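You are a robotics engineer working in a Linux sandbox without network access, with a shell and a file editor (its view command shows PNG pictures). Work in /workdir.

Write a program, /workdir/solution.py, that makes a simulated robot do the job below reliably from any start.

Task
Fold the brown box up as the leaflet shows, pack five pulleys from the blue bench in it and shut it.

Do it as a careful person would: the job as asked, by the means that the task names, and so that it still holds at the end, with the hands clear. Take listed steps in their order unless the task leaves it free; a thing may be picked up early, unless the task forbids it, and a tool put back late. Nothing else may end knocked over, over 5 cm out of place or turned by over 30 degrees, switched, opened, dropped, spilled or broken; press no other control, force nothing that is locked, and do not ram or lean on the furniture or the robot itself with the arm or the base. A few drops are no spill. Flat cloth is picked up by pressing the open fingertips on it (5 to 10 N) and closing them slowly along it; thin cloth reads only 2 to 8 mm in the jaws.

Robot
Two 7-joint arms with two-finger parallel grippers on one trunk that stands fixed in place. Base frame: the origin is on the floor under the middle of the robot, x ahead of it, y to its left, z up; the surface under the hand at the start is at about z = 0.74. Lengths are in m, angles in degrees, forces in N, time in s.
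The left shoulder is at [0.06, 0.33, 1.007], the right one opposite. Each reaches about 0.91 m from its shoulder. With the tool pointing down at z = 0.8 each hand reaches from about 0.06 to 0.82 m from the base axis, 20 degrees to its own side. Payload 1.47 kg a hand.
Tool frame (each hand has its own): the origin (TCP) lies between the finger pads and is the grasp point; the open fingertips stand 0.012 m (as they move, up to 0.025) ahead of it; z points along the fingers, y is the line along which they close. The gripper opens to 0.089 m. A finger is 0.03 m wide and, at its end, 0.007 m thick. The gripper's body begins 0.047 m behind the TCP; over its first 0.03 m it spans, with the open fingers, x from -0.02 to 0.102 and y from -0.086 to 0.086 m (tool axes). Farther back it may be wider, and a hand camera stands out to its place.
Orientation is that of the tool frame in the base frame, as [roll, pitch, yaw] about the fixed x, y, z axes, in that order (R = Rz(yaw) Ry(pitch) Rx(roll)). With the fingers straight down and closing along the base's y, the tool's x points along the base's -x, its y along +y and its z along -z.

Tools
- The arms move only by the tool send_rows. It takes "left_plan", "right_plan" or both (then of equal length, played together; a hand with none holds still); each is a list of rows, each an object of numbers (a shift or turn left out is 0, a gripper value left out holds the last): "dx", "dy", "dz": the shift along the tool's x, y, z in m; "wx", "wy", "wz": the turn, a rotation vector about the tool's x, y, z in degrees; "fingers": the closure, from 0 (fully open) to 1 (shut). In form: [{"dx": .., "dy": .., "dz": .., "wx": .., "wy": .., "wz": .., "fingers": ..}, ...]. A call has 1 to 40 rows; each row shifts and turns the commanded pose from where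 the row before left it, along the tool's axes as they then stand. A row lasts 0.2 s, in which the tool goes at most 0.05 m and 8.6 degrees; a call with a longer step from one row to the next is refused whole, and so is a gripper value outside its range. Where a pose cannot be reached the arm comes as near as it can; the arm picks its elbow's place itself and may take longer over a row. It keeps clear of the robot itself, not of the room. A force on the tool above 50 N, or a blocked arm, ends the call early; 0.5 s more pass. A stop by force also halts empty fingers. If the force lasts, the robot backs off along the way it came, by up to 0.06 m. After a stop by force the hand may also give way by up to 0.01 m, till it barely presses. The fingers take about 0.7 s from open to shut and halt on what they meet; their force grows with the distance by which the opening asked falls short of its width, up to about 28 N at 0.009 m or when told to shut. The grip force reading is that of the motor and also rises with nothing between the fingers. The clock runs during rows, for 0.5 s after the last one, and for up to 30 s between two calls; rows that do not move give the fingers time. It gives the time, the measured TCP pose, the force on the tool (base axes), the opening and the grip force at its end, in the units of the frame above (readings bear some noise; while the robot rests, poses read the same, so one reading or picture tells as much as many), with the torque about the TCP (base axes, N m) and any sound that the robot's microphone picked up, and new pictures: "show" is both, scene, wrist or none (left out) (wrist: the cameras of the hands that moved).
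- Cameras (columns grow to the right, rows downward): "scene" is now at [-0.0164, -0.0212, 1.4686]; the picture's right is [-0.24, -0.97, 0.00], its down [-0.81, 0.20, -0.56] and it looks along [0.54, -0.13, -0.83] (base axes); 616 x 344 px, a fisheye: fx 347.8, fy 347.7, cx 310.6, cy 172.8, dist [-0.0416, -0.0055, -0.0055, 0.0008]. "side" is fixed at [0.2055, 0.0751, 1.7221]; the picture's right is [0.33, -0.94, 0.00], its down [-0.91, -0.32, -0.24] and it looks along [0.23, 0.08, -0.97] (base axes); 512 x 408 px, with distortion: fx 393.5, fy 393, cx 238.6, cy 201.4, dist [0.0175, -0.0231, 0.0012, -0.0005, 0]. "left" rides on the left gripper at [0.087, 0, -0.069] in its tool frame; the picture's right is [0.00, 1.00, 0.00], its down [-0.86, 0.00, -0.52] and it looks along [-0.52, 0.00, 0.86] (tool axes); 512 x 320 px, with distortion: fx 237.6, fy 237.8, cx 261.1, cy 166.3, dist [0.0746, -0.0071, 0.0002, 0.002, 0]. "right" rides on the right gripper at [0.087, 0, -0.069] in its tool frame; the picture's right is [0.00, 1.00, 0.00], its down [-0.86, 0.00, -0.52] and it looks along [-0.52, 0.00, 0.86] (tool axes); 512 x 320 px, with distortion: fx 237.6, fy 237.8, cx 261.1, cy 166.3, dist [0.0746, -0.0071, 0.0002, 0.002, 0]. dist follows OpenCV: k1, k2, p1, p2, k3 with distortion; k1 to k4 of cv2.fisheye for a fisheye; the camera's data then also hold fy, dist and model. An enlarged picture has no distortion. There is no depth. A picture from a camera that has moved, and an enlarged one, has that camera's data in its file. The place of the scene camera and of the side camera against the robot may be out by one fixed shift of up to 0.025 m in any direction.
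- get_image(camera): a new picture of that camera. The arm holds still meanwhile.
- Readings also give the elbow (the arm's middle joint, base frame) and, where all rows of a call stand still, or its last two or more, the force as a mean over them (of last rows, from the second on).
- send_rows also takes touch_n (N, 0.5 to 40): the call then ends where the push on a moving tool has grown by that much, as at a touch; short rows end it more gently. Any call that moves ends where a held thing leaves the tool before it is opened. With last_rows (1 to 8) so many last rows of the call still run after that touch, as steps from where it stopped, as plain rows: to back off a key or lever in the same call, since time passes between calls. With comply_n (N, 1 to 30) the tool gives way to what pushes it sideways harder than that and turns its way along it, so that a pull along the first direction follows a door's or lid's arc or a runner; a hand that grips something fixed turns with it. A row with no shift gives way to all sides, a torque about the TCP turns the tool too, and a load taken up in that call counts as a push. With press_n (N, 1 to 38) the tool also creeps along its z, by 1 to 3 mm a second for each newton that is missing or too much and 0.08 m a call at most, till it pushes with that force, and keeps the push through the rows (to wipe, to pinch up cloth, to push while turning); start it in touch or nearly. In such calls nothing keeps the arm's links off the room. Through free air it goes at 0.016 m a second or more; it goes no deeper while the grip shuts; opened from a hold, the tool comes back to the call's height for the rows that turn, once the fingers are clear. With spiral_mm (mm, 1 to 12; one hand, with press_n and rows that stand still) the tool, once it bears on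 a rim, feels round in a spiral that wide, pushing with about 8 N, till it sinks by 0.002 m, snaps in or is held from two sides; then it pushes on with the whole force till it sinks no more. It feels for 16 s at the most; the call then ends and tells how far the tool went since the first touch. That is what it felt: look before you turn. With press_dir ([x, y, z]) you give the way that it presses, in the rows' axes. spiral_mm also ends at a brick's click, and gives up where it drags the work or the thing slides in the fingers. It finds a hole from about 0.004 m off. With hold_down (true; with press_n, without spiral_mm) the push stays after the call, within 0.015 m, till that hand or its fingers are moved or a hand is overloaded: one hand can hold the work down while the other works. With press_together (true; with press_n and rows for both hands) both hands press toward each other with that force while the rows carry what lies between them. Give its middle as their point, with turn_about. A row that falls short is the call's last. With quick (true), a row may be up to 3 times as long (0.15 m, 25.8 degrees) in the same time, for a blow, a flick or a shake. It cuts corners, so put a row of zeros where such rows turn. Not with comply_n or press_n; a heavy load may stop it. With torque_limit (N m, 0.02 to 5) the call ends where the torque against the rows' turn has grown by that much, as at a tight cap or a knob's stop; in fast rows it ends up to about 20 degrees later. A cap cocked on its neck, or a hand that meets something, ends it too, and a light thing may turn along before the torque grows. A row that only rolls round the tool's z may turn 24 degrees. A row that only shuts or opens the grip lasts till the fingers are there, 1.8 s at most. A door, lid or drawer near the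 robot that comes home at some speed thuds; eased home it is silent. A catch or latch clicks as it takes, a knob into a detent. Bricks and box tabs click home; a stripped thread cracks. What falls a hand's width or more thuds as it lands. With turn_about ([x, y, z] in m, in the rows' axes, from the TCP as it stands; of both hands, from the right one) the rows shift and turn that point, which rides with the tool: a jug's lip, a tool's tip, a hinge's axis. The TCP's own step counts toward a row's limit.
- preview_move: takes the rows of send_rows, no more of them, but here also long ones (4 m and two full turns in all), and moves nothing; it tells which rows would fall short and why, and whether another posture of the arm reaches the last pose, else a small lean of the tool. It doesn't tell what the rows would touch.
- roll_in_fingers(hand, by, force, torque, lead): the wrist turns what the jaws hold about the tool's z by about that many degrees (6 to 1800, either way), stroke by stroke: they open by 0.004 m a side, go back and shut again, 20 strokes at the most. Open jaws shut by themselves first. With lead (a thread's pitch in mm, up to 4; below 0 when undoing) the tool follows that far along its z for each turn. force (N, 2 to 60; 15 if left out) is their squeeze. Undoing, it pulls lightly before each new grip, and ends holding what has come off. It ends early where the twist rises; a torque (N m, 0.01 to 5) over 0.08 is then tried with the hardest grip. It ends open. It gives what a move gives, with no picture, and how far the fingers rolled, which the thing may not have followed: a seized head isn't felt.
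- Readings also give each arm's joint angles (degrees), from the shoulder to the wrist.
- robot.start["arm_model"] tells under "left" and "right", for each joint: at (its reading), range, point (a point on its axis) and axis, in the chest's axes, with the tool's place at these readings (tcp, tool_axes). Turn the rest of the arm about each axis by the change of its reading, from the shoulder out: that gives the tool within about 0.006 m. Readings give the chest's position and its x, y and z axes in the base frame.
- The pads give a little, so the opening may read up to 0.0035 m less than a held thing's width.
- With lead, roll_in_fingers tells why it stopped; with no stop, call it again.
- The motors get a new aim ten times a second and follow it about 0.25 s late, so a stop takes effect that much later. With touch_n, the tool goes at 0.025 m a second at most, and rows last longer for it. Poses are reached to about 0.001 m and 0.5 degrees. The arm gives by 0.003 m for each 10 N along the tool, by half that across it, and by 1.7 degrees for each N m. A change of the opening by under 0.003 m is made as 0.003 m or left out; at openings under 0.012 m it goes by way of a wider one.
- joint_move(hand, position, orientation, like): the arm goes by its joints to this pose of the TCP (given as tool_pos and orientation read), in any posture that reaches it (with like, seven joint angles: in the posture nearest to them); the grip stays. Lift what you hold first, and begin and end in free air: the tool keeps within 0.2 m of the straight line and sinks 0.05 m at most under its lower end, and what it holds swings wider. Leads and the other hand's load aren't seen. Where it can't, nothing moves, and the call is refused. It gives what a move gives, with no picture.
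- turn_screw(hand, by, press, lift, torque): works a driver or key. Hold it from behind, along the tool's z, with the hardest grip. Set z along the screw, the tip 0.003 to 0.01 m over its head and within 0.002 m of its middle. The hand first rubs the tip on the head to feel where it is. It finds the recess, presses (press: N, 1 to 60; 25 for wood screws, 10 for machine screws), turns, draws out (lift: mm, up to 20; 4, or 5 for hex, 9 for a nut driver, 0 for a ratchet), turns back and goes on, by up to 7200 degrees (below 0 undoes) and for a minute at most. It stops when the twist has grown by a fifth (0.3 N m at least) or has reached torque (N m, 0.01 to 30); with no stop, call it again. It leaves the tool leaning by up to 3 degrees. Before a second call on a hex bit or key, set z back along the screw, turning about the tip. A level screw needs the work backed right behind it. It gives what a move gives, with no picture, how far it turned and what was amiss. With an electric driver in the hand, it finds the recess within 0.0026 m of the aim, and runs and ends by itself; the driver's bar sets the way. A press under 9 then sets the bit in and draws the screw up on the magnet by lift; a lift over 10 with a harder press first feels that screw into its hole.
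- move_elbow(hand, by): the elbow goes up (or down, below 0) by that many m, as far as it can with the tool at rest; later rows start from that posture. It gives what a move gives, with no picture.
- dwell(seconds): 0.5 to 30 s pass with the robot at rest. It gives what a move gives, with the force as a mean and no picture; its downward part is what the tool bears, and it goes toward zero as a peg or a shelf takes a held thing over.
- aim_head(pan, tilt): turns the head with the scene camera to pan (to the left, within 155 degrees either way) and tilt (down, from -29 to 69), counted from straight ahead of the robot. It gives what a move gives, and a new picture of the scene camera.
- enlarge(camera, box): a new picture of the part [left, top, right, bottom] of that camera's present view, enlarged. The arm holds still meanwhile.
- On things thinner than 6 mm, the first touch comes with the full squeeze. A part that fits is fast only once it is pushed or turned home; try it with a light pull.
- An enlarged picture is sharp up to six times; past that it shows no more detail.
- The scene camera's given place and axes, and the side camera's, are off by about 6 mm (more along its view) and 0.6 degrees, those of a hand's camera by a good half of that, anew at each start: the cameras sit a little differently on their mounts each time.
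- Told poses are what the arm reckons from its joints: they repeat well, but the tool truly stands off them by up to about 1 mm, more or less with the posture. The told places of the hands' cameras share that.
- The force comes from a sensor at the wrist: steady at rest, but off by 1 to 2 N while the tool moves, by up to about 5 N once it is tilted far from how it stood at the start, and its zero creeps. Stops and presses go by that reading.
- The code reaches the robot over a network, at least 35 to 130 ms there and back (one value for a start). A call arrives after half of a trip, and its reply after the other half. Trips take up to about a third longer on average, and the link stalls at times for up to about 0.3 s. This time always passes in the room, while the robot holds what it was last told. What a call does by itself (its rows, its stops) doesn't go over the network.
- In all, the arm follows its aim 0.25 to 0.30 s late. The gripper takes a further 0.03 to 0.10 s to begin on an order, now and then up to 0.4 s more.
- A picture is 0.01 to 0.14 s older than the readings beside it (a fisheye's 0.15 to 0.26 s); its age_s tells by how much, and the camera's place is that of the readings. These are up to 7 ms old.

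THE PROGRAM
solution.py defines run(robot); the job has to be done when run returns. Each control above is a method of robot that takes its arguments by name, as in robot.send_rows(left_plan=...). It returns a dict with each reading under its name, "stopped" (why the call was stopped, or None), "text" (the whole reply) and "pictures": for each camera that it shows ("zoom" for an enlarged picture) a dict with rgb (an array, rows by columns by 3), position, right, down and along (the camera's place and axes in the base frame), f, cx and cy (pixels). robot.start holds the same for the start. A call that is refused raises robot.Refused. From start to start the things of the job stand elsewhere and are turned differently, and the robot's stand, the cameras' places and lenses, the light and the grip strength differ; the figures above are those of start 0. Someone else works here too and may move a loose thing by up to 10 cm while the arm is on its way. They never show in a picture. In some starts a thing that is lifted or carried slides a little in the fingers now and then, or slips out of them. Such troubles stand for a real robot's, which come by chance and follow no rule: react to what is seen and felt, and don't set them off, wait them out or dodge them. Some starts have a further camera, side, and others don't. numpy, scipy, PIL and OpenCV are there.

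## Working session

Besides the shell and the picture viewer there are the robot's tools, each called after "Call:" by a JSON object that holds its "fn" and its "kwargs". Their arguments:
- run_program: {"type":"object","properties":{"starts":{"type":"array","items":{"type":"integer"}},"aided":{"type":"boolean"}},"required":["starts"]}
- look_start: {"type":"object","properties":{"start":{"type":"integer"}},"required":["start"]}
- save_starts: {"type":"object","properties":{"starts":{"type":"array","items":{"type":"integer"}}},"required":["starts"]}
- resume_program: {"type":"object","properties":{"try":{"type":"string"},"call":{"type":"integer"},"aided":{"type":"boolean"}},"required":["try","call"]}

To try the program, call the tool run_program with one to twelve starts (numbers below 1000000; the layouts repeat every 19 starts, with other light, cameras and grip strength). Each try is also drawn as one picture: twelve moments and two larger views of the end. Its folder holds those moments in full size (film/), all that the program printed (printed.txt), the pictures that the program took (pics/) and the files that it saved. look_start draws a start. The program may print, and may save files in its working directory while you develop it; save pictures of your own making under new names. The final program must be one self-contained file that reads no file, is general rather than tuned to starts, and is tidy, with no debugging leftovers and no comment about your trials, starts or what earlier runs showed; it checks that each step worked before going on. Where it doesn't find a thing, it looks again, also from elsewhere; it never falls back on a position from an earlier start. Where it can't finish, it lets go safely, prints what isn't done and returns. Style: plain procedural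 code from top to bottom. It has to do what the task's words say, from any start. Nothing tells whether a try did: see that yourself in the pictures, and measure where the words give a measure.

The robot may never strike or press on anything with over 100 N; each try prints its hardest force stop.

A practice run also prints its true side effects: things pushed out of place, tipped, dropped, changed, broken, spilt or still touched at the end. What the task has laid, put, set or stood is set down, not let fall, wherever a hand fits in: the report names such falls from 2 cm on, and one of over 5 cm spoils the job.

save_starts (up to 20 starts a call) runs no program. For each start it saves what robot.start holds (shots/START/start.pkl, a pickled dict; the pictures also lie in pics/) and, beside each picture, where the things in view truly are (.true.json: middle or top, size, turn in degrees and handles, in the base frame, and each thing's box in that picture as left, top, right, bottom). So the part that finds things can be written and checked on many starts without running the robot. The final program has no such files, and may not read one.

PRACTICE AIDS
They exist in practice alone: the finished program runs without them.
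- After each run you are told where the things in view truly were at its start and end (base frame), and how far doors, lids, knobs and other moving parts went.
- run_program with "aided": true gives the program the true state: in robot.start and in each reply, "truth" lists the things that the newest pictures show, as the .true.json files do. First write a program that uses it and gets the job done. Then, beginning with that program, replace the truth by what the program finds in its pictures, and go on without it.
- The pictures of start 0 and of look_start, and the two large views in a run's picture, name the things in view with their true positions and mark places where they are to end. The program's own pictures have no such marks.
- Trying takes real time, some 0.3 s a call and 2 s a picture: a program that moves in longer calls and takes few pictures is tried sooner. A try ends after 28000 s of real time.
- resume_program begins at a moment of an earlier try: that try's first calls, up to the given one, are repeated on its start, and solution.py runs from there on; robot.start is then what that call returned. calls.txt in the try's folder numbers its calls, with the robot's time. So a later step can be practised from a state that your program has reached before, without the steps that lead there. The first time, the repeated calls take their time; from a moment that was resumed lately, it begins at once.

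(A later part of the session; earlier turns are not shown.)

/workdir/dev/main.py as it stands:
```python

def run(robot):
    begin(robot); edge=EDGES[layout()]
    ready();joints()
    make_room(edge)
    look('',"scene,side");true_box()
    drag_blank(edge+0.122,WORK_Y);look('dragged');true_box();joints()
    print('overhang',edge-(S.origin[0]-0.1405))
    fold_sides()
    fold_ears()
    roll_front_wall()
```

```bash
cd /workdir && ls . dev && cat b.sh p.sh && cat dev/core.py
```

```text
.:
__pycache__
b.sh
dev
p.sh
pics
runs
shots
solution.py
start0
tmp

dev:
core.py
dbg.py
e1.py
e2.py
e3.py
kin.py
lib0.py
m2.py
main.py
steps.py
cat dev/core.py dev/steps.py dev/dbg.py ${1:-dev/main.py} > solution.py; python -m py_compile solution.py
# p.sh N : compact print of run N
sed 's/l \[[^]]*\] F\[[^]]*\] r/r/; s/lbe=.. //; s/rbe=.. //' runs/$1_*/printed.txt
import math
from types import SimpleNamespace

import cv2
import numpy as np
from scipy.optimize import least_squares
from scipy.spatial.transform import Rotation

# The blank in its own frame: u away from the robot, v toward the lid, z up from the bench.
BENCH_Z = 0.74
CARD = 0.003
SIDE_HINGE, SIDE_WIDTH = 0.0915, 0.049
FRONT_EAR_HINGE, FRONT_EAR_LENGTH = -0.0928, 0.060
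BACK_EAR_HINGE, BACK_EAR_LENGTH = 0.0935, 0.055
WALL_HINGE, WALL_HEIGHT, WALL_TOP, INNER_WALL = 0.0965, 0.048, 0.007, 0.047
LID_LENGTH, FLAP_LENGTH = 0.183, 0.040
WING_HINGE, WING_WIDTH = 0.087, 0.040
PULLEY_RADIUS, PULLEY_HEIGHT = 0.025, 0.018
WORK_Y = 0.18

# The gripper in its tool frame.
OPEN, SHUT = 0.0, 1.0
SHUT_TIP, OPEN_TIP = 0.0243, 0.0115
FINGER_HALF_WIDTH, FINGER_THICKNESS, HALF_GAP = 0.015, 0.0065, 0.0445
TIP = np.array([0, 0, SHUT_TIP])
GIVE = np.array([0.00085, 0.00085, 0.0003])

U, V, Z = np.eye(3)
HANDS = ("left", "right")
S = SimpleNamespace()


class Failed(Exception):
    """A step that could not be finished."""


def sin(degrees):
    return math.sin(math.radians(degrees))


def cos(degrees):
    return math.cos(math.radians(degrees))


def turn(axis, degrees):
    return Rotation.from_rotvec(np.asarray(axis, float) * math.radians(degrees)).as_matrix()


def angle_between(a, b):
    return math.degrees(Rotation.from_matrix(a.T @ b).magnitude())


# ---------------------------------------------------------------- readings and frames

def note(reply):
    S.now.update(reply)
    return reply


def pose(hand):
    return (np.array(S.now[hand + "_tool_pos"]),
            Rotation.from_euler("xyz", S.now[hand + "_orientation"], degrees=True).as_matrix())


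def force(hand):
    """The force on the tool in the box's axes."""
    return S.axes.T @ np.array(S.now[hand + "_wrist_force"])


def resync(hand):
    """Takes the commanded pose from the readings, less what the arm gives under its load."""
    position, axes = pose(hand)
    load = axes.T @ np.array(S.now[hand + "_wrist_force"])
    S.aim[hand] = (position - axes @ (np.array([0.00015, 0.00015, 0.0003]) * load), axes)


def set_box(x, y, yaw):
    S.origin, S.yaw, S.axes = np.array([x, y, BENCH_Z]), yaw, turn(Z, yaw)


def lid_frame(slope):
    """Takes the blank's frame along with the raised lid, so that the lid lies flat in it."""
    hinge = np.array([0, WALL_HINGE, CARD / 2])
    fixed = to_world(hinge)
    S.axes = S.axes @ turn(U, slope)
    S.origin = fixed - S.axes @ hinge


def to_world(point):
    return S.origin + S.axes @ np.asarray(point, float)


def grip_axes(yaw, lean_u=0, lean_v=0):
    """Fingers down, the camera turned from the robot's side by yaw, the wrist leaning toward +u and +v."""
    return turn(V, lean_u) @ turn(U, -lean_v) @ turn(Z, yaw) @ np.diag([-1.0, 1.0, -1.0])


def at(point, axes, fingers=None, part=TIP):
    """The waypoint that puts a part of the gripper at a point, both given in the box's frame."""
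    return to_world(np.asarray(point, float) - axes @ part), S.axes @ axes, fingers


def where(hand, part=TIP):
    position, axes = pose(hand)
    return S.axes.T @ (position + axes @ part - S.origin)


def lowest_part(axes):
    """The point of the shut fingertips that meets a level surface first."""
    down = axes.T @ -Z
    corner = np.array([FINGER_HALF_WIDTH - 0.002, FINGER_THICKNESS, 0])
    return TIP + corner * np.sign(np.round(down, 2))


def touching(point, normal, axes, depth=0.0):
    """The waypoint at which the shut fingertips press, by a depth, on a surface at a point."""
    corners = np.array([[x, sense * y, z] for x in (-0.013, 0.013) for sense in (-1, 1) for y, z in ((FINGER_THICKNESS, 0), (0.012, -0.007))])
    return at(point + (max(-corners @ (axes.T @ normal)) - depth) * normal, axes, SHUT)


# ---------------------------------------------------------------- moving

def rows_through(start, waypoints, counts):
    position, axes = start
    rows = []
    for (goal, goal_axes, fingers), count in zip(waypoints, counts):
        spin = Rotation.from_matrix(axes.T @ goal_axes).as_rotvec() / count
        for _ in range(count):
            values = [*(axes.T @ (goal - position) / count), *np.degrees(spin)]
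            rows.append(dict(zip(("dx", "dy", "dz", "wx", "wy", "wz"), map(float, values))))
            if fingers is not None:
                rows[-1]["fingers"] = float(fingers)
            axes = axes @ Rotation.from_rotvec(spin).as_matrix()
        position = goal
    return rows


def move_hands(plans, step=0.045, **options):
    """Moves one hand or both through equally many waypoints; tells whether a touch ended the move."""
    counts = None
    for hand, waypoints in plans.items():
        poses = [S.aim[hand]] + list(waypoints)
        needed = [max(1, math.ceil(max(np.linalg.norm(b[0] - a[0]) / step, angle_between(a[1], b[1]) / 8) - 1e-6))
                  for a, b in zip(poses, poses[1:])]
        counts = needed if counts is None else np.maximum(counts, needed)
    rows = {hand: rows_through(S.aim[hand], waypoints, counts) for hand, waypoints in plans.items()}
    for first in range(0, sum(counts), 40):
        reply = note(S.robot.send_rows(**{hand + "_plan": r[first:first + 40] for hand, r in rows.items()}, **options))
        short = [line for line in reply["text"].split("\n") if "out of reach" in line]
        if short or reply["stopped"]:
            for hand in plans:
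                resync(hand)
            if short or "touch_n" not in options:
                raise Failed(short[0] if short else reply["stopped"])
            return True
    for hand, waypoints in plans.items():
        S.aim[hand] = waypoints[-1][:2]
    return False


def move(hand, waypoints, **options):
    return move_hands({hand: waypoints}, **options)


def moved(hand, offset, fingers=None):
    """The waypoint at an offset, in the box's axes, from where the hand is told to be."""
    position, axes = S.aim[hand]
    return position + S.axes @ np.asarray(offset, float), axes, fingers


def approach(hand, waypoint, height=0.07, **options):
    """Comes down on a waypoint from above, taking the commanded pose afresh from the readings on the way."""
    move(hand, [(waypoint[0] + height * S.axes[:, 2], *waypoint[1:])])
    S.aim[hand] = pose(hand)
    return move(hand, [waypoint], **options)


def press(hand, newtons, rows=6, **options):
    down = S.aim[hand][1].T @ -Z
    note(S.robot.send_rows(**{hand + "_plan": [{}] * rows}, press_n=newtons, press_dir=down.tolist(), **options))
    resync(hand)


def forward_kinematics(hand, angles):
    arm = S.arms[hand]
    rotation, shift = np.eye(3), np.zeros(3)
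    for angle, zero, point, axis in zip(angles, arm["at"], np.array(arm["point"]), arm["axis"]):
        joint = turn(axis, angle - zero)
        shift = shift + rotation @ (point - joint @ point)
        rotation = rotation @ joint
    return S.chest + shift + rotation @ arm["tcp"], rotation @ np.array(arm["tool_axes"]).T


def posture(hand, position, axes):
    """Joint angles for a pose, with the elbow straight up and the wrist least twisted."""
    def error(free):
        reached, reached_axes = forward_kinematics(hand, np.insert(free, 2, 0))
        return np.r_[reached - position, 0.3 * Rotation.from_matrix(reached_axes @ axes.T).as_rotvec()]

    reach = position - S.chest - S.arms[hand]["point"][0]
    swing = math.degrees(math.atan2(reach[1], reach[0])) * (1 if hand == "right" else -1)
    limits = np.delete(S.arms[hand]["range"], 2, axis=0).T
    fits = [least_squares(error, [swing, 0, 110, 0, 70, roll], bounds=limits, max_nfev=30) for roll in (-110, 0, 110)]
    best = min(fits, key=lambda fit: 1e6 * fit.cost + abs(fit.x[3]) / 100)
    return np.insert(best.x, 2, 0)


def travel(hand, waypoint):
    """Goes by the joints to a pose in free air, which also brings the elbow back to its place."""
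    position, axes, _ = waypoint
    reply = note(S.robot.joint_move(hand=hand, position=position.tolist(),
                                    orientation=Rotation.from_matrix(axes).as_euler("xyz", degrees=True).tolist(),
                                    like=posture(hand, position, axes).tolist()))
    S.aim[hand] = pose(hand)
    if reply["stopped"]:
        raise Failed(reply["stopped"])


def begin(robot):
    S.robot, S.now = robot, dict(robot.start)
    S.arms, S.chest = robot.start["arm_model"], np.array(robot.start["chest position"])
    S.aim = {hand: pose(hand) for hand in HANDS}
    set_box(0, 0, 0)
```

```bash
cd /workdir && cat dev/steps.py dev/dbg.py dev/m2.py dev/main.py
```

```text
# ---------------------------------------------------------------- making room

def ready():
    """Lifts both hands clear and turns them to their working postures."""
    move_hands({hand: [(np.array([min(S.aim[hand][0][0], 0.42), S.aim[hand][0][1], 1.08]), S.aim[hand][1], OPEN)] for hand in HANDS})
    travel("right", (np.array([0.35, -0.38, 1.05]), grip_axes(180), None))
    travel("left", (np.array([0.30, 0.58, 1.05]), grip_axes(270), None))


def pulley_grip(pulley, others):
    """The way to hold a pulley that keeps the fingers farthest from the others."""
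    def room(yaw):
        closing = grip_axes(yaw)[:2, 1]
        return min([np.linalg.norm(pulley + side * 0.04 * closing - other) for other in others for side in (-1, 1)] + [0.06])
    return grip_axes(max((180, 200, 160, 220, 140, 240, 260), key=room))


def above(xy, height, axes, fingers=None):
    return np.array([xy[0], xy[1], BENCH_Z + height]), axes, fingers


def make_room(edge):
    pulleys = true_pulleys()
    for index in np.argsort([-p[1] for p in pulleys]):
        pulley = pulleys[index]
        if pulley[1] < WORK_Y - 0.25:
            continue
        others = [p for p in pulleys if p is not pulley]
        spots = [np.array([x, y]) for x in np.arange(edge + 0.05, edge + 0.32, 0.01) for y in np.arange(-0.22, WORK_Y - 0.26, 0.01)]
        spot = max(spots, key=lambda s: min(0.085, *(np.linalg.norm(s - o) for o in others)) - 0.01 * np.linalg.norm(s - pulley))
        axes = pulley_grip(pulley, others)
        move("right", [above(pulley, 0.08, axes, 0.2), above(pulley, 0.025, axes)])
        move("right", [above(pulley, 0.025, axes, SHUT)])
        print("gap", S.now["right_finger_gap"], S.now["right_grip_force"])
        end = pulley_grip(spot, others)
        move("right", [above(pulley, 0.05, axes), above(spot, 0.05, end)])
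        print("weight", force("right"))
        move("right", [above(spot, 0.026, end)], step=0.01)
        move("right", [above(spot, 0.026, end, 0.25)])
        print("gap", S.now["right_finger_gap"])
        move("right", [above(spot, 0.08, end)])
        pulleys[index] = spot


def pin(hand, point, axes, newtons, height=CARD):
    """Presses the card down on the bench with the shut fingertips, and keeps pressing."""
    part = lowest_part(axes)
    approach(hand, at([*point, height + 0.003], axes, SHUT, part))
    press(hand, newtons)
    move(hand, [moved(hand, force(hand) * [0.0007, 0.0007, 0])])
    press(hand, newtons, rows=2, hold_down=True)


def drag_blank(x, y):
    """Slides the blank under both hands' fingertips to a place, square to the robot."""
    points = {"left": np.array([0, 0.2, CARD]), "right": np.array([0, -0.135, CARD])}
    axes = {"left": grip_axes(270), "right": grip_axes(180, -15, -15)}
    start = np.array([*S.origin[:2], S.yaw])

    def plans(stages):
        result = {hand: [] for hand in HANDS}
        for share, height in stages:
            set_box(*(start + share * (np.array([x, y, 0]) - start)))
            for hand in HANDS:
                result[hand].append((to_world(points[hand] + height * Z) - axes[hand] @ lowest_part(axes[hand]), axes[hand], SHUT))
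        return result

    move_hands(plans([(0, 0.1), (0, 0.02)]))
    S.aim = {hand: pose(hand) for hand in HANDS}
    move_hands(plans([(0, 0.003)]))
    move_hands(plans([(0, -0.004)]), step=0.002)
    sb("drag0")
    move_hands(plans([(share, -0.004) for share in np.linspace(0.125, 1, 8)]), step=0.012)
    sb("drag1")
    move_hands(plans([(1, 0.1)]))


# ---------------------------------------------------------------- folding

def pad_pose(hinge, inward, length, angle, lean, axes, overlap, depth):
    """The waypoint at which the open gripper's outer pad bears on a panel that stands at an angle about its hinge."""
    axes = turn(np.cross(inward, Z), lean) @ axes
    outward = -inward * cos(angle) + Z * sin(angle)
    normal = inward * sin(angle) + Z * cos(angle)
    edge = hinge + length * outward + CARD / 2 * (Z - normal)
    slope = min(lean, 90 - angle)
    point = edge + overlap * (inward * sin(slope) - Z * cos(slope)) + depth * (inward * cos(slope) + Z * sin(slope))
    part = np.array([lowest_part(axes)[0], -HALF_GAP * np.sign((axes.T @ inward)[1]), OPEN_TIP])
    S.part = part
    return at(point, axes, OPEN, part)


def lift_hand(hand, height=0.08):
    move(hand, [moved(hand, height * Z)])


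def hold(seconds):
    note(S.robot.dwell(seconds=seconds))


def score_far_panel(hinge, width, v_left, v_right):
    """Starts a far panel's crease: one hand holds it down, the other tilts the card up by its overhanging near edge."""
    pin("left", (hinge + width / 2 + 0.004, v_left), grip_axes(270, 0, 15), 35)

    def pad(angle, depth):
        return pad_pose(np.array([hinge, v_right, 0]), U, 2 * hinge + width, angle, 20, grip_axes(270, 0, -15), 0.011, depth)

    start = pad(0, -0.008)
    approach("right", start, 0.08)
    move("right", [pad(0, 0.0035)], step=0.006)
    sb('edge',right=S.part)
    move("right", [pad(a, 0.0035) for a in (2, 5, 10, 16, 22, 28, 34, 40, 46, 52)], step=0.025)
    hold(2)
    sb('top',right=S.part)
    move("right", [pad(a, 0.0) for a in range(45, 0, -5)] + [start], step=0.025)
    move("left", [moved("left", 0.06 * Z)], step=0.02)


def fold_panel(hand, hinge, inward, width, axes, start, peak):
    """Folds a panel right over with the open gripper's pad and holds it there, so that it stands when it springs back."""
    def pad(angle, depth):
        return pad_pose(hinge, inward, width, angle, np.interp(angle, [60, 100], [20, 0]), axes, 0.011, depth)

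    first = pad(start, 0)
    first = (first[0] - 0.011 * S.axes @ inward, *first[1:])
    approach(hand, first)
    move(hand, [pad(start, 0.003)], step=0.006)
    sb('edge',**{hand:S.part})
    move(hand, [pad(a, np.interp(a, [20, 90, 140], [0.003, 0.003, 0])) for a in np.linspace(start, peak, 16)[1:]], step=0.012)
    hold(6)
    sb('peak',**{hand:S.part});look('peak')
    move(hand, [pad(a, -0.002) for a in np.linspace(peak - 10, 80, 5)], step=0.02)
    lift_hand(hand, 0.05)


def fold_sides():
    score_far_panel(SIDE_HINGE, SIDE_WIDTH, 0.07, -0.06)
    look('scored');true_box()
    pin("left", (0, 0.07), grip_axes(270, 0, 20), 35)
    fold_panel("right", np.array([-SIDE_HINGE, -0.05, 0]), U, SIDE_WIDTH, grip_axes(270, 0, -20), 0, 161)
    lift_hand("left")
    look('near');true_box()
    pin("right", (0, -0.07), grip_axes(270, 0, -20), 35)
    fold_panel("left", np.array([SIDE_HINGE, 0.06, 0]), -U, SIDE_WIDTH, grip_axes(270, 0, 15), 18, 161)
    look('far');true_box()


def fold_ear(hand, side, hinge_v, axes, peak):
    """Swings an ear far round with the shut fingers and holds it there."""
    along, inward = np.sign(hinge_v) * V, -side * U
    hinge = np.array([side * SIDE_HINGE, hinge_v, 0.007])

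    def finger(angle, slack=0.0):
        normal = inward * cos(angle) - along * sin(angle)
        behind = 0.0105 * abs(cos(angle)) + 0.0165 * abs(sin(angle)) + slack
        point = hinge + 0.035 * (along * cos(angle) + inward * sin(angle)) - behind * normal
        return at(point + (axes @ (TIP - lowest_part(axes)))[2] * Z, axes, SHUT)

    approach(hand, finger(0, 0.036))
    move(hand, [finger(a) for a in np.linspace(0, peak, 12)], step=0.018)
    hold(3)
    sb('ear');look('ear')
    last = finger(80, 0.006)
    move(hand, [finger(115, 0.002), last, (last[0] + 0.07 * Z, *last[1:])])


def stand_side(hand, side, v, axes):
    """Pushes a side upright again from outside."""
    def finger(u):
        return at([side * u, v, 0.036], axes, SHUT)

    approach(hand, finger(SIDE_HINGE + 0.04), 0.05)
    move(hand, [finger(SIDE_HINGE + 0.007)], step=0.012)
    sb('stand');look('stand')
    move(hand, [finger(SIDE_HINGE + 0.02), moved(hand, [side * 0.013, 0, 0.05])])


def fold_ears():
    for side in (1, -1):
        fold_ear("left", side, BACK_EAR_HINGE, grip_axes(270, 10 * (side < 0), 15), 158)
    lift_hand("right")
    look('back ears');true_box()
    pin("left", (0, 0.135), grip_axes(270, 0, 20), 20)
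    for side in (1, -1):
        fold_ear("right", side, FRONT_EAR_HINGE, grip_axes(270, 0, -15), 145)
        stand_side("right", side, -0.05, grip_axes(270, 0, -15))
    lift_hand("left")
    look('front ears');true_box()


def tilt(hand, grip, axes, hinge_v, angle):
    """Pinches a standing panel and tilts the card by it about a crease whose far panel the other hand holds down."""
    hinge = np.array([0, hinge_v, CARD / 2])
    sense = np.sign(grip[1] - hinge_v)

    def held(a):
        rotation = turn(U, sense * a)
        return at(hinge + rotation @ (grip - hinge), rotation @ axes, SHUT)

    approach(hand, at(grip, axes, 0.35))
    move(hand, [held(0)])
    print('pinch',S.now[hand+'_finger_gap']);sb('pinch')
    move(hand, [held(a) for a in np.linspace(0, angle, 9)[1:]], step=0.025)
    hold(4)
    sb('tilt');look('tilt')
    move(hand, [held(a) for a in np.linspace(angle, angle / 2, 4)[1:]], step=0.03)
    other = HANDS[hand == "left"]
    move(other, [moved(other, [0, -sense * 0.01, 0.02]), moved(other, [0, -sense * 0.02, 0.08])], step=0.02)
    move(hand, [held(a) for a in np.linspace(angle / 2, 0, 4)[1:]], step=0.03)
    move(hand, [at(grip, axes, 0.35)])
    lift_hand(hand, 0.06)


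def closure(gap):
    return 1 - gap / (2 * HALF_GAP)


def on_panel(hinge, angle, lever, axes, depth, flat=-V):
    """The waypoint for pushing onward a panel that stands at an angle from the way it points when flat."""
    return touching(hinge + lever * (Z * sin(angle) + flat * cos(angle)), flat * sin(angle) - Z * cos(angle), axes, depth - CARD / 2)


def score_front_wall():
    pin("right", (0, -0.138), grip_axes(180, 0, -25), 35)
    tilt("left", np.array([SIDE_HINGE, 0.06, 0.025]), grip_axes(270, 0, 20), -WALL_HINGE, 42)
    look('scored');true_box()


def roll_front_wall():
    outside, inside = grip_axes(180, 0, -40), grip_axes(180, 0, 40)
    pin("left", (0.025, 0.05), grip_axes(180, 0, 25), 30)
    foot = np.array([0.025, -WALL_HINGE, CARD / 2])
    top = foot + WALL_HEIGHT * Z
    approach("right", at(foot + [0, -0.125, 0.010], outside, SHUT))
    move("right", [at(foot + [0, -0.100, 0.010], outside)] + [on_panel(foot, a, 0.088, outside, 0.002) for a in np.linspace(18, 88, 9)], step=0.012)
    sb('up');look('up')
    move("right", [on_panel(top, a, np.interp(a, [100, 150, 180], [0.041, 0.039, 0.030]), outside, np.interp(a, [100, 180], [0.002, 0])) for a in range(100, 181, 10)], step=0.004)
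    sb('level');look('level')
    knee = top + WALL_TOP * V - 0.05 * U
    move("left", [moved("left", [0, 0, 0.08])])
    approach("left", on_panel(knee, 180, 0.035, inside, -0.01), 0.03)
    sb('over');look('over')
    move("left", [on_panel(knee, a, 0.035, inside, 0.003) for a in (180, 190, 200)], step=0.004)
    sb('taken');look('taken','side,left')
    back = np.array([knee[0], -WALL_HINGE - CARD / 2, 0.025])
    move("right", [moved("right", [0, -0.01, 0.01]), touching(back + 0.035 * Z + 0.05 * U, -V, outside, -0.025), touching(back, -V, outside, -0.02)], step=0.02)
    move("right", [touching(back, -V, outside, 0.001)], step=0.005)
    sb('backed');look('backed')
    for a in range(215, 276, 15):
        move("left", [on_panel(knee, b, 0.035, inside, 0.003) for b in (a-7,a)], step=0.004)
        sb(a);look(a,'side,left')
    for depth in (0.008,0.013,0.018):
        move("left", [on_panel(knee, 270, 0.035, inside, depth)], step=0.003)
        sb(depth);look(depth,'side,left')
    move("left", [on_panel(knee, 270, 0.035, inside, -0.02)], step=0.005)
    sb('off');look('off','side,left')
    move("right", [moved("right", [0, -0.03, 0]), moved("right", [0, -0.03, 0.08])], step=0.01)
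    lift_hand("left");look('free','side,scene')


def seat_tabs():
    pin("right", (0, -0.0915), grip_axes(180), 33, 0.053)
    sb('seat');look('seat')
    lift_hand("right", 0.05)


def raise_back_wall():
    pin("left", (0, 0.138), grip_axes(180, 0, 35), 35)
    tilt("right", np.array([0, -0.093, 0.025]), grip_axes(180, 0, -25), WALL_HINGE, 45)
    look('scored');true_box()
    pin("right", (0, -0.02), grip_axes(180, 0, -25), 25)
    foot, behind = np.array([0, WALL_HINGE, CARD / 2]), grip_axes(180, 0, 40)
    approach("left", at(foot + [0, 0.295, 0.010], behind, SHUT))
    move("left", [at(foot + [0, 0.272, 0.010], behind)] + [on_panel(foot, a, 0.257, behind, 0.001, V) for a in np.linspace(9, 95, 16)], step=0.02)
    hold(5)
    sb('up');look('up')
    move("left", [on_panel(foot, a, 0.257, behind, 0.0, V) for a in np.linspace(88, 34, 8)], step=0.03)
    look('back','side,scene')


def fold_wings():
    box = (*S.origin[:2], S.yaw)
    lid_frame(45)
    along = grip_axes(180, 0, 90)
    move("left", [at([0, 0.42, -0.05], along), at([0, 0.42, 0], along, OPEN)])
    S.aim["left"] = pose("left")
    move("left", [at([0, 0.325, CARD / 2], along)], step=0.02)
    look('around','side,left')
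    move("left", [at([0, 0.325, CARD / 2], along, closure(0.012))] * 2 + [at([0, 0.308, CARD / 2], along)], step=0.01)
    move("left", [at([0, 0.308, CARD / 2], along, SHUT)])
    sb('held');print(S.now['left_finger_gap']);look('held','side,left')
    move("right", [(S.aim["right"][0] + 0.1 * Z, *S.aim["right"][1:], None)])
    for side in (-1, 1):
        fold_panel("right", np.array([side * WING_HINGE, 0.265, 0]), -side * U, WING_WIDTH, grip_axes(270), 0, 168)
        look('wing','side,scene')
    set_box(*box)

# ---- development only
import pickle, time
np.set_printoptions(precision=4,suppress=True,linewidth=200)
S.truth={};S.sounds=[];S.pul=[]
_note=note
def note(r):
    for t in r.get('truth',[]) or []:
        S.truth[t['name'].replace('brown box ','')]=t
    S.sounds+=[l for l in r.get('text','').split('\n') if 'click' in l or 'sound' in l or 'thud' in l or 'crack' in l]
    return _note(r)
_begin=begin
def begin(robot):
    if 'arm_model' not in robot.start: robot.start['arm_model']=pickle.load(open('/workdir/shots/0/start.pkl','rb'))['arm_model']
    _begin(robot);note(robot.start)
    if S.now['time_s']>0:
        for h in HANDS: resync(h)
def sb(tag='',**parts):
    print(tag,'t',S.now['time_s'],*[f"{h[0]} {np.round(where(h,parts.get(h,TIP))*1000,1)} F{np.round(force(h),1)}" for h in HANDS],S.sounds);S.sounds=[]
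def look(tag='',cam='side'):
    new=set()
    for c in cam.split(','):
        r=note(S.robot.get_image(camera=c))
        new|={t['name'].replace('brown box ','') for t in r['truth']}
    b=S.truth['brown box']
    print(tag,' '.join(f"{''.join(w[0] for w in k.split())+('' if k!='lid' else 'id')}={t['now']:.0f}" for k,t in sorted(S.truth.items()) if 'now' in t and k in new and abs(t['now'])>3.5),b['centre'],b['yaw'])
def true_box():
    t=S.truth['brown box'];yaw=t['yaw']
    a=[math.degrees(math.atan2(x['axis'][1],x['axis'][0])) for k,x in S.truth.items() if k in('front wall','back wall') and 'axis' in x]
    if a: yaw=np.mean([(y+90)%180-90 for y in a])
    if abs(yaw-t['yaw'])>1: yaw=t['yaw']
    set_box(t['centre'][0],t['centre'][1],yaw)
def true_pulleys():
    P=[]
    for c in ('scene','side'):
        for t in note(S.robot.get_image(camera=c))['truth']:
            if t['name']=='pulley' and all(np.hypot(*(np.array(t['centre'][:2])-p))>0.01 for p in P): P.append(np.array(t['centre'][:2]))
    return P
EDGES={0:.27,4:.215,12:.215,16:.215,17:.365}
def layout():
    C={0:(.485,.201),4:(.424,.209),12:(.373,.191),16:(.386,.248),17:(.577,.324)}
    c=S.truth['brown box']['centre']
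    return min(C,key=lambda k:np.hypot(C[k][0]-c[0],C[k][1]-c[1]))
def joints(): print([S.now[h+'_joint angles'] for h in HANDS])

def run(robot):
    begin(robot); look('',"side,scene");true_box()
    seat_tabs()
    raise_back_wall()
    fold_wings()

def run(robot):
    begin(robot); edge=EDGES[layout()]
    ready();joints()
    make_room(edge)
    look('',"scene,side");true_box()
    drag_blank(edge+0.122,WORK_Y);look('dragged');true_box();joints()
    print('overhang',edge-(S.origin[0]-0.1405))
    fold_sides()
    fold_ears()
    roll_front_wall()
```

```bash
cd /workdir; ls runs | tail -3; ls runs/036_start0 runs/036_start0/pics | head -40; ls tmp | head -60
```

```text
034_start0
035_start0
036_start0
runs/036_start0:
calls.txt
film
film.png
pics
printed.txt
solution.py

runs/036_start0/pics:
214_side.json
214_side.png
215_scene.json
215_scene.png
217_side.json
217_side.png
219_side.json
219_side.png
221_side.json
221_side.png
223_side.json
223_side.png
225_side.json
225_side.png
227_side.json
227_side.png
229_side.json
229_side.png
231_side.json
231_side.png
232_left.json
232_left.png
233_right.json
233_right.png
235_left.json
235_left.png
236_side.json
236_side.png
240_side.json
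240_side.png
241_scene.json
a.png
camlib.py
k1.py
m.png
m2.png
mont.py
o1.py
o2.py
o3.py
```

Call:
{"fn": "resume_program", "kwargs": {"try": "036_start0", "call": 203, "aided": true}}

```text
start 0: the program crashed; ended at 362 s after 59 calls; force stops 0; side effects: none; picture: runs/037_start0/film.png
truly, at the start (base frame, m): brown box middle [0.485, 0.201, 0.741], turned 1.0 degrees; pulley middle [0.38, -0.144, 0.749], turned -88.0 degrees; brown box inside top [0.485, 0.203, 0.743], turned 1.0 degrees; pulley middle [0.361, -0.007, 0.749], turned -87.0 degrees; pulley middle [0.502, -0.148, 0.749], turned -13.0 degrees; pulley middle [0.45, -0.025, 0.749], turned -40.0 degrees; pulley middle [0.542, -0.063, 0.749], turned 5.0 degrees; brown box left side middle [0.369, 0.2, 0.741], turned to 0.0 degrees (shut 90.0, open 0.0); brown box inner wall middle [0.487, 0.026, 0.741], turned to 0.0 degrees (shut 90.0, open 0.0); brown box left front ear middle [0.371, 0.077, 0.741], turned to -0.0 degrees (shut 90.0, open 0.0); brown box front wall middle [0.486, 0.081, 0.741], turned to -0.0 degrees (shut 90.0, open 0.0); brown box left back ear middle [0.368, 0.32, 0.741], turned to 0.0 degrees (shut 90.0, open 0.0); brown box back wall middle [0.483, 0.322, 0.741], turned to -0.0 degrees (shut 90.0, open 0.0); brown box wall top middle [0.487, 0.053, 0.741], turned to -0.0 degrees (shut 90.0, open 0.0); brown box right side middle [0.601, 0.203, 0.741], turned to 0.0 degrees (shut 90.0, open 0.0); brown box right front ear middle [0.602, 0.08, 0.741], turned to -0.0 degrees (shut 90.0, open 0.0)
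truly, at the end (base frame, m): brown box middle [0.405, 0.18, 0.742], turned 1.0 degrees; pulley middle [0.322, -0.21, 0.749], turned -87.0 degrees; brown box inside top [0.405, 0.181, 0.743], turned 1.0 degrees; pulley middle [0.591, -0.139, 0.749], turned -41.0 degrees; pulley middle [0.549, -0.219, 0.749], turned 85.0 degrees; pulley middle [0.38, -0.144, 0.749], turned -88.0 degrees; pulley middle [0.502, -0.148, 0.749], turned -13.0 degrees; brown box right back ear middle [0.468, 0.276, 0.766], turned to 85.7 degrees (shut 90.0, open 0.0); brown box lid middle [0.4, 0.416, 0.741], turned to 0.0 degrees (shut 90.0, open 0.0); brown box lid flap middle [0.398, 0.527, 0.742], turned to 0.0 degrees (shut 90.0, open 0.0); brown box right lid wing middle [0.506, 0.421, 0.742], turned to 1.2 degrees (shut 90.0, open 0.0); brown box left lid wing middle [0.294, 0.417, 0.742], turned to 0.2 degrees (shut 90.0, open 0.0); brown box back wall middle [0.402, 0.3, 0.742], turned to -0.0 degrees (shut 90.0, open 0.0); brown box right side middle [0.496, 0.181, 0.766], turned to 89.8 degrees (shut 90.0, open 0.0); brown box left back ear middle [0.338, 0.274, 0.766], turned to 85.0 degrees (shut 90.0, open 0.0); brown box left side middle [0.313, 0.178, 0.766], turned to 89.8 degrees (shut 90.0, open 0.0)
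truly, parts that move: brown box left side turns from 90 (shut) to 0 (open) degrees: 0 at the start, 0 to 89.9 on the way, 89.8 at the end; brown box inner wall turns from 90 (shut) to 0 (open) degrees: 0 at the start, 0 to 109.4 on the way, 84.4 at the end; brown box left front ear turns from 90 (shut) to 0 (open) degrees: -0 at the start, -0 to -0 on the way, -0 at the end; brown box front wall turns from 90 (shut) to 0 (open) degrees: -0 at the start, -0 to 90.6 on the way, 89.4 at the end; brown box left back ear turns from 90 (shut) to 0 (open) degrees: 0 at the start, 0 to 85.4 on the way, 85 at the end; brown box back wall turns from 90 (shut) to 0 (open) degrees: -0 at the start, -20.6 to 32.7 on the way, -0 at the end; brown box wall top turns from 90 (shut) to 0 (open) degrees: -0 at the start, -0 to 94.9 on the way, 94.7 at the end; brown box right side turns from 90 (shut) to 0 (open) degrees: 0 at the start, 0 to 89.8 on the way, 89.8 at the end
8.5  49.8] F[ 0.6  0.4 32.6] []
seat fw=90 iw=84 lbe=85 ls=90 rbe=86 rs=90 wt=95 [0.403, 0.184, 0.741] 1.0
pinch 0.0185
pinch t 292.1 l [ -0.5 133.5   4.2] F[-0.2 -2.6 36.7] r [ -1.2 -89.4  26.2] F[1.3 8.3 0.4] []
tilt t 298.9 l [ -0.4 133.9   5.1] F[ 0.1 -1.4 36.2] r [ -1.8 -24.5 152.8] F[-1.6 -1.4 -4.7] []
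tilt bw=33 fw=89 iw=84 lbe=85 ls=90 lid=9 rbe=86 rs=90 wt=95 [0.401, 0.207, 0.813] 1.0
scored fw=89 iw=84 lbe=85 ls=90 rbe=86 wt=95 [0.404, 0.182, 0.742] 1.0
up t 329.3 l [  1.2  79.3 258.8] F[-0.1 -0.1 -0.4] r [  1.7 -11.1   3.4] F[ 0.7  2.3 24.7] []
up fw=89 iw=84 lbe=85 ls=90 rbe=86 rs=90 wt=95 [0.405, 0.183, 0.741] 1.0
back fw=89 iw=84 lbe=85 ls=90 rbe=86 rs=90 wt=95 [0.405, 0.183, 0.741] 1.0
around fw=89 iw=84 lbe=85 ls=90 rbe=86 rfe=90 rs=90 wt=95 [0.405, 0.183, 0.741] 1.0
held t 339.9 l [ -0.4 307.6   2. ] F[-0.2 -0.3 -0.3] r [ 1.7 21.7 79. ] F[ 0.6 19.2 16.1] []
0.0
held fw=89 iw=84 lbe=85 ls=90 rbe=86 rfe=90 rs=90 wt=95 [0.405, 0.183, 0.741] 1.0
edge t 347.1 l [ -0.1 307.5   1.9] F[-0.  -0.4  0.1] r [-119.7  265.3   -9.3] F[0.3 0.1 0.4] []
peak t 357.3 l [ -0.  307.6   1.8] F[-0.3 -0.3 -0.1] r [-58.  265.3   9.6] F[-0.1  0.5  0.5] []
peak lbe=85 ls=90 rbe=86 rs=90 [0.405, 0.18, 0.742] 1.0
wing lbe=85 ls=90 rbe=86 rs=90 [0.405, 0.18, 0.742] 1.0
Traceback (most recent call last):
  File "solution.py", line 570, in run
    fold_wings()
    ~~~~~~~~~~^^
  File "solution.py", line 518, in fold_wings
    fold_panel("right", np.array([side * WING_HINGE, 0.265, 0]), -side * U, WING_WIDTH, grip_axes(270), 0, 168)
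    ~~~~~~~~~~^^^^^^^^^^^^^^^^^^^^^^^^^^^^^^^^^^^^^^^^^^^^^^^^^^^^^^^^^^^^^^^^^^^^^^^^^^^^^^^^^^^^^^^^^^^^^^^^^
  File "solution.py", line 350, in fold_panel
    approach(hand, first)
    ~~~~~~~~^^^^^^^^^^^^^
  File "solution.py", line 173, in approach
    move(hand, [(waypoint[0] + height * S.axes[:, 2], *waypoint[1:])])
    ~~~~^^^^^^^^^^^^^^^^^^^^^^^^^^^^^^^^^^^^^^^^^^^^^^^^^^^^^^^^^^^^^^
  File "solution.py", line 162, in move
    return move_hands({hand: waypoints}, **options)
  File "solution.py", line 154, in move_hands
    raise Failed(short[0] if short else reply["stopped"])
<run_path>.Failed: right hand out of reach, approached as far as the arm can: row 4 (row 4: the arm is stretched; short by 0.008 m and 1.0 degrees)
```

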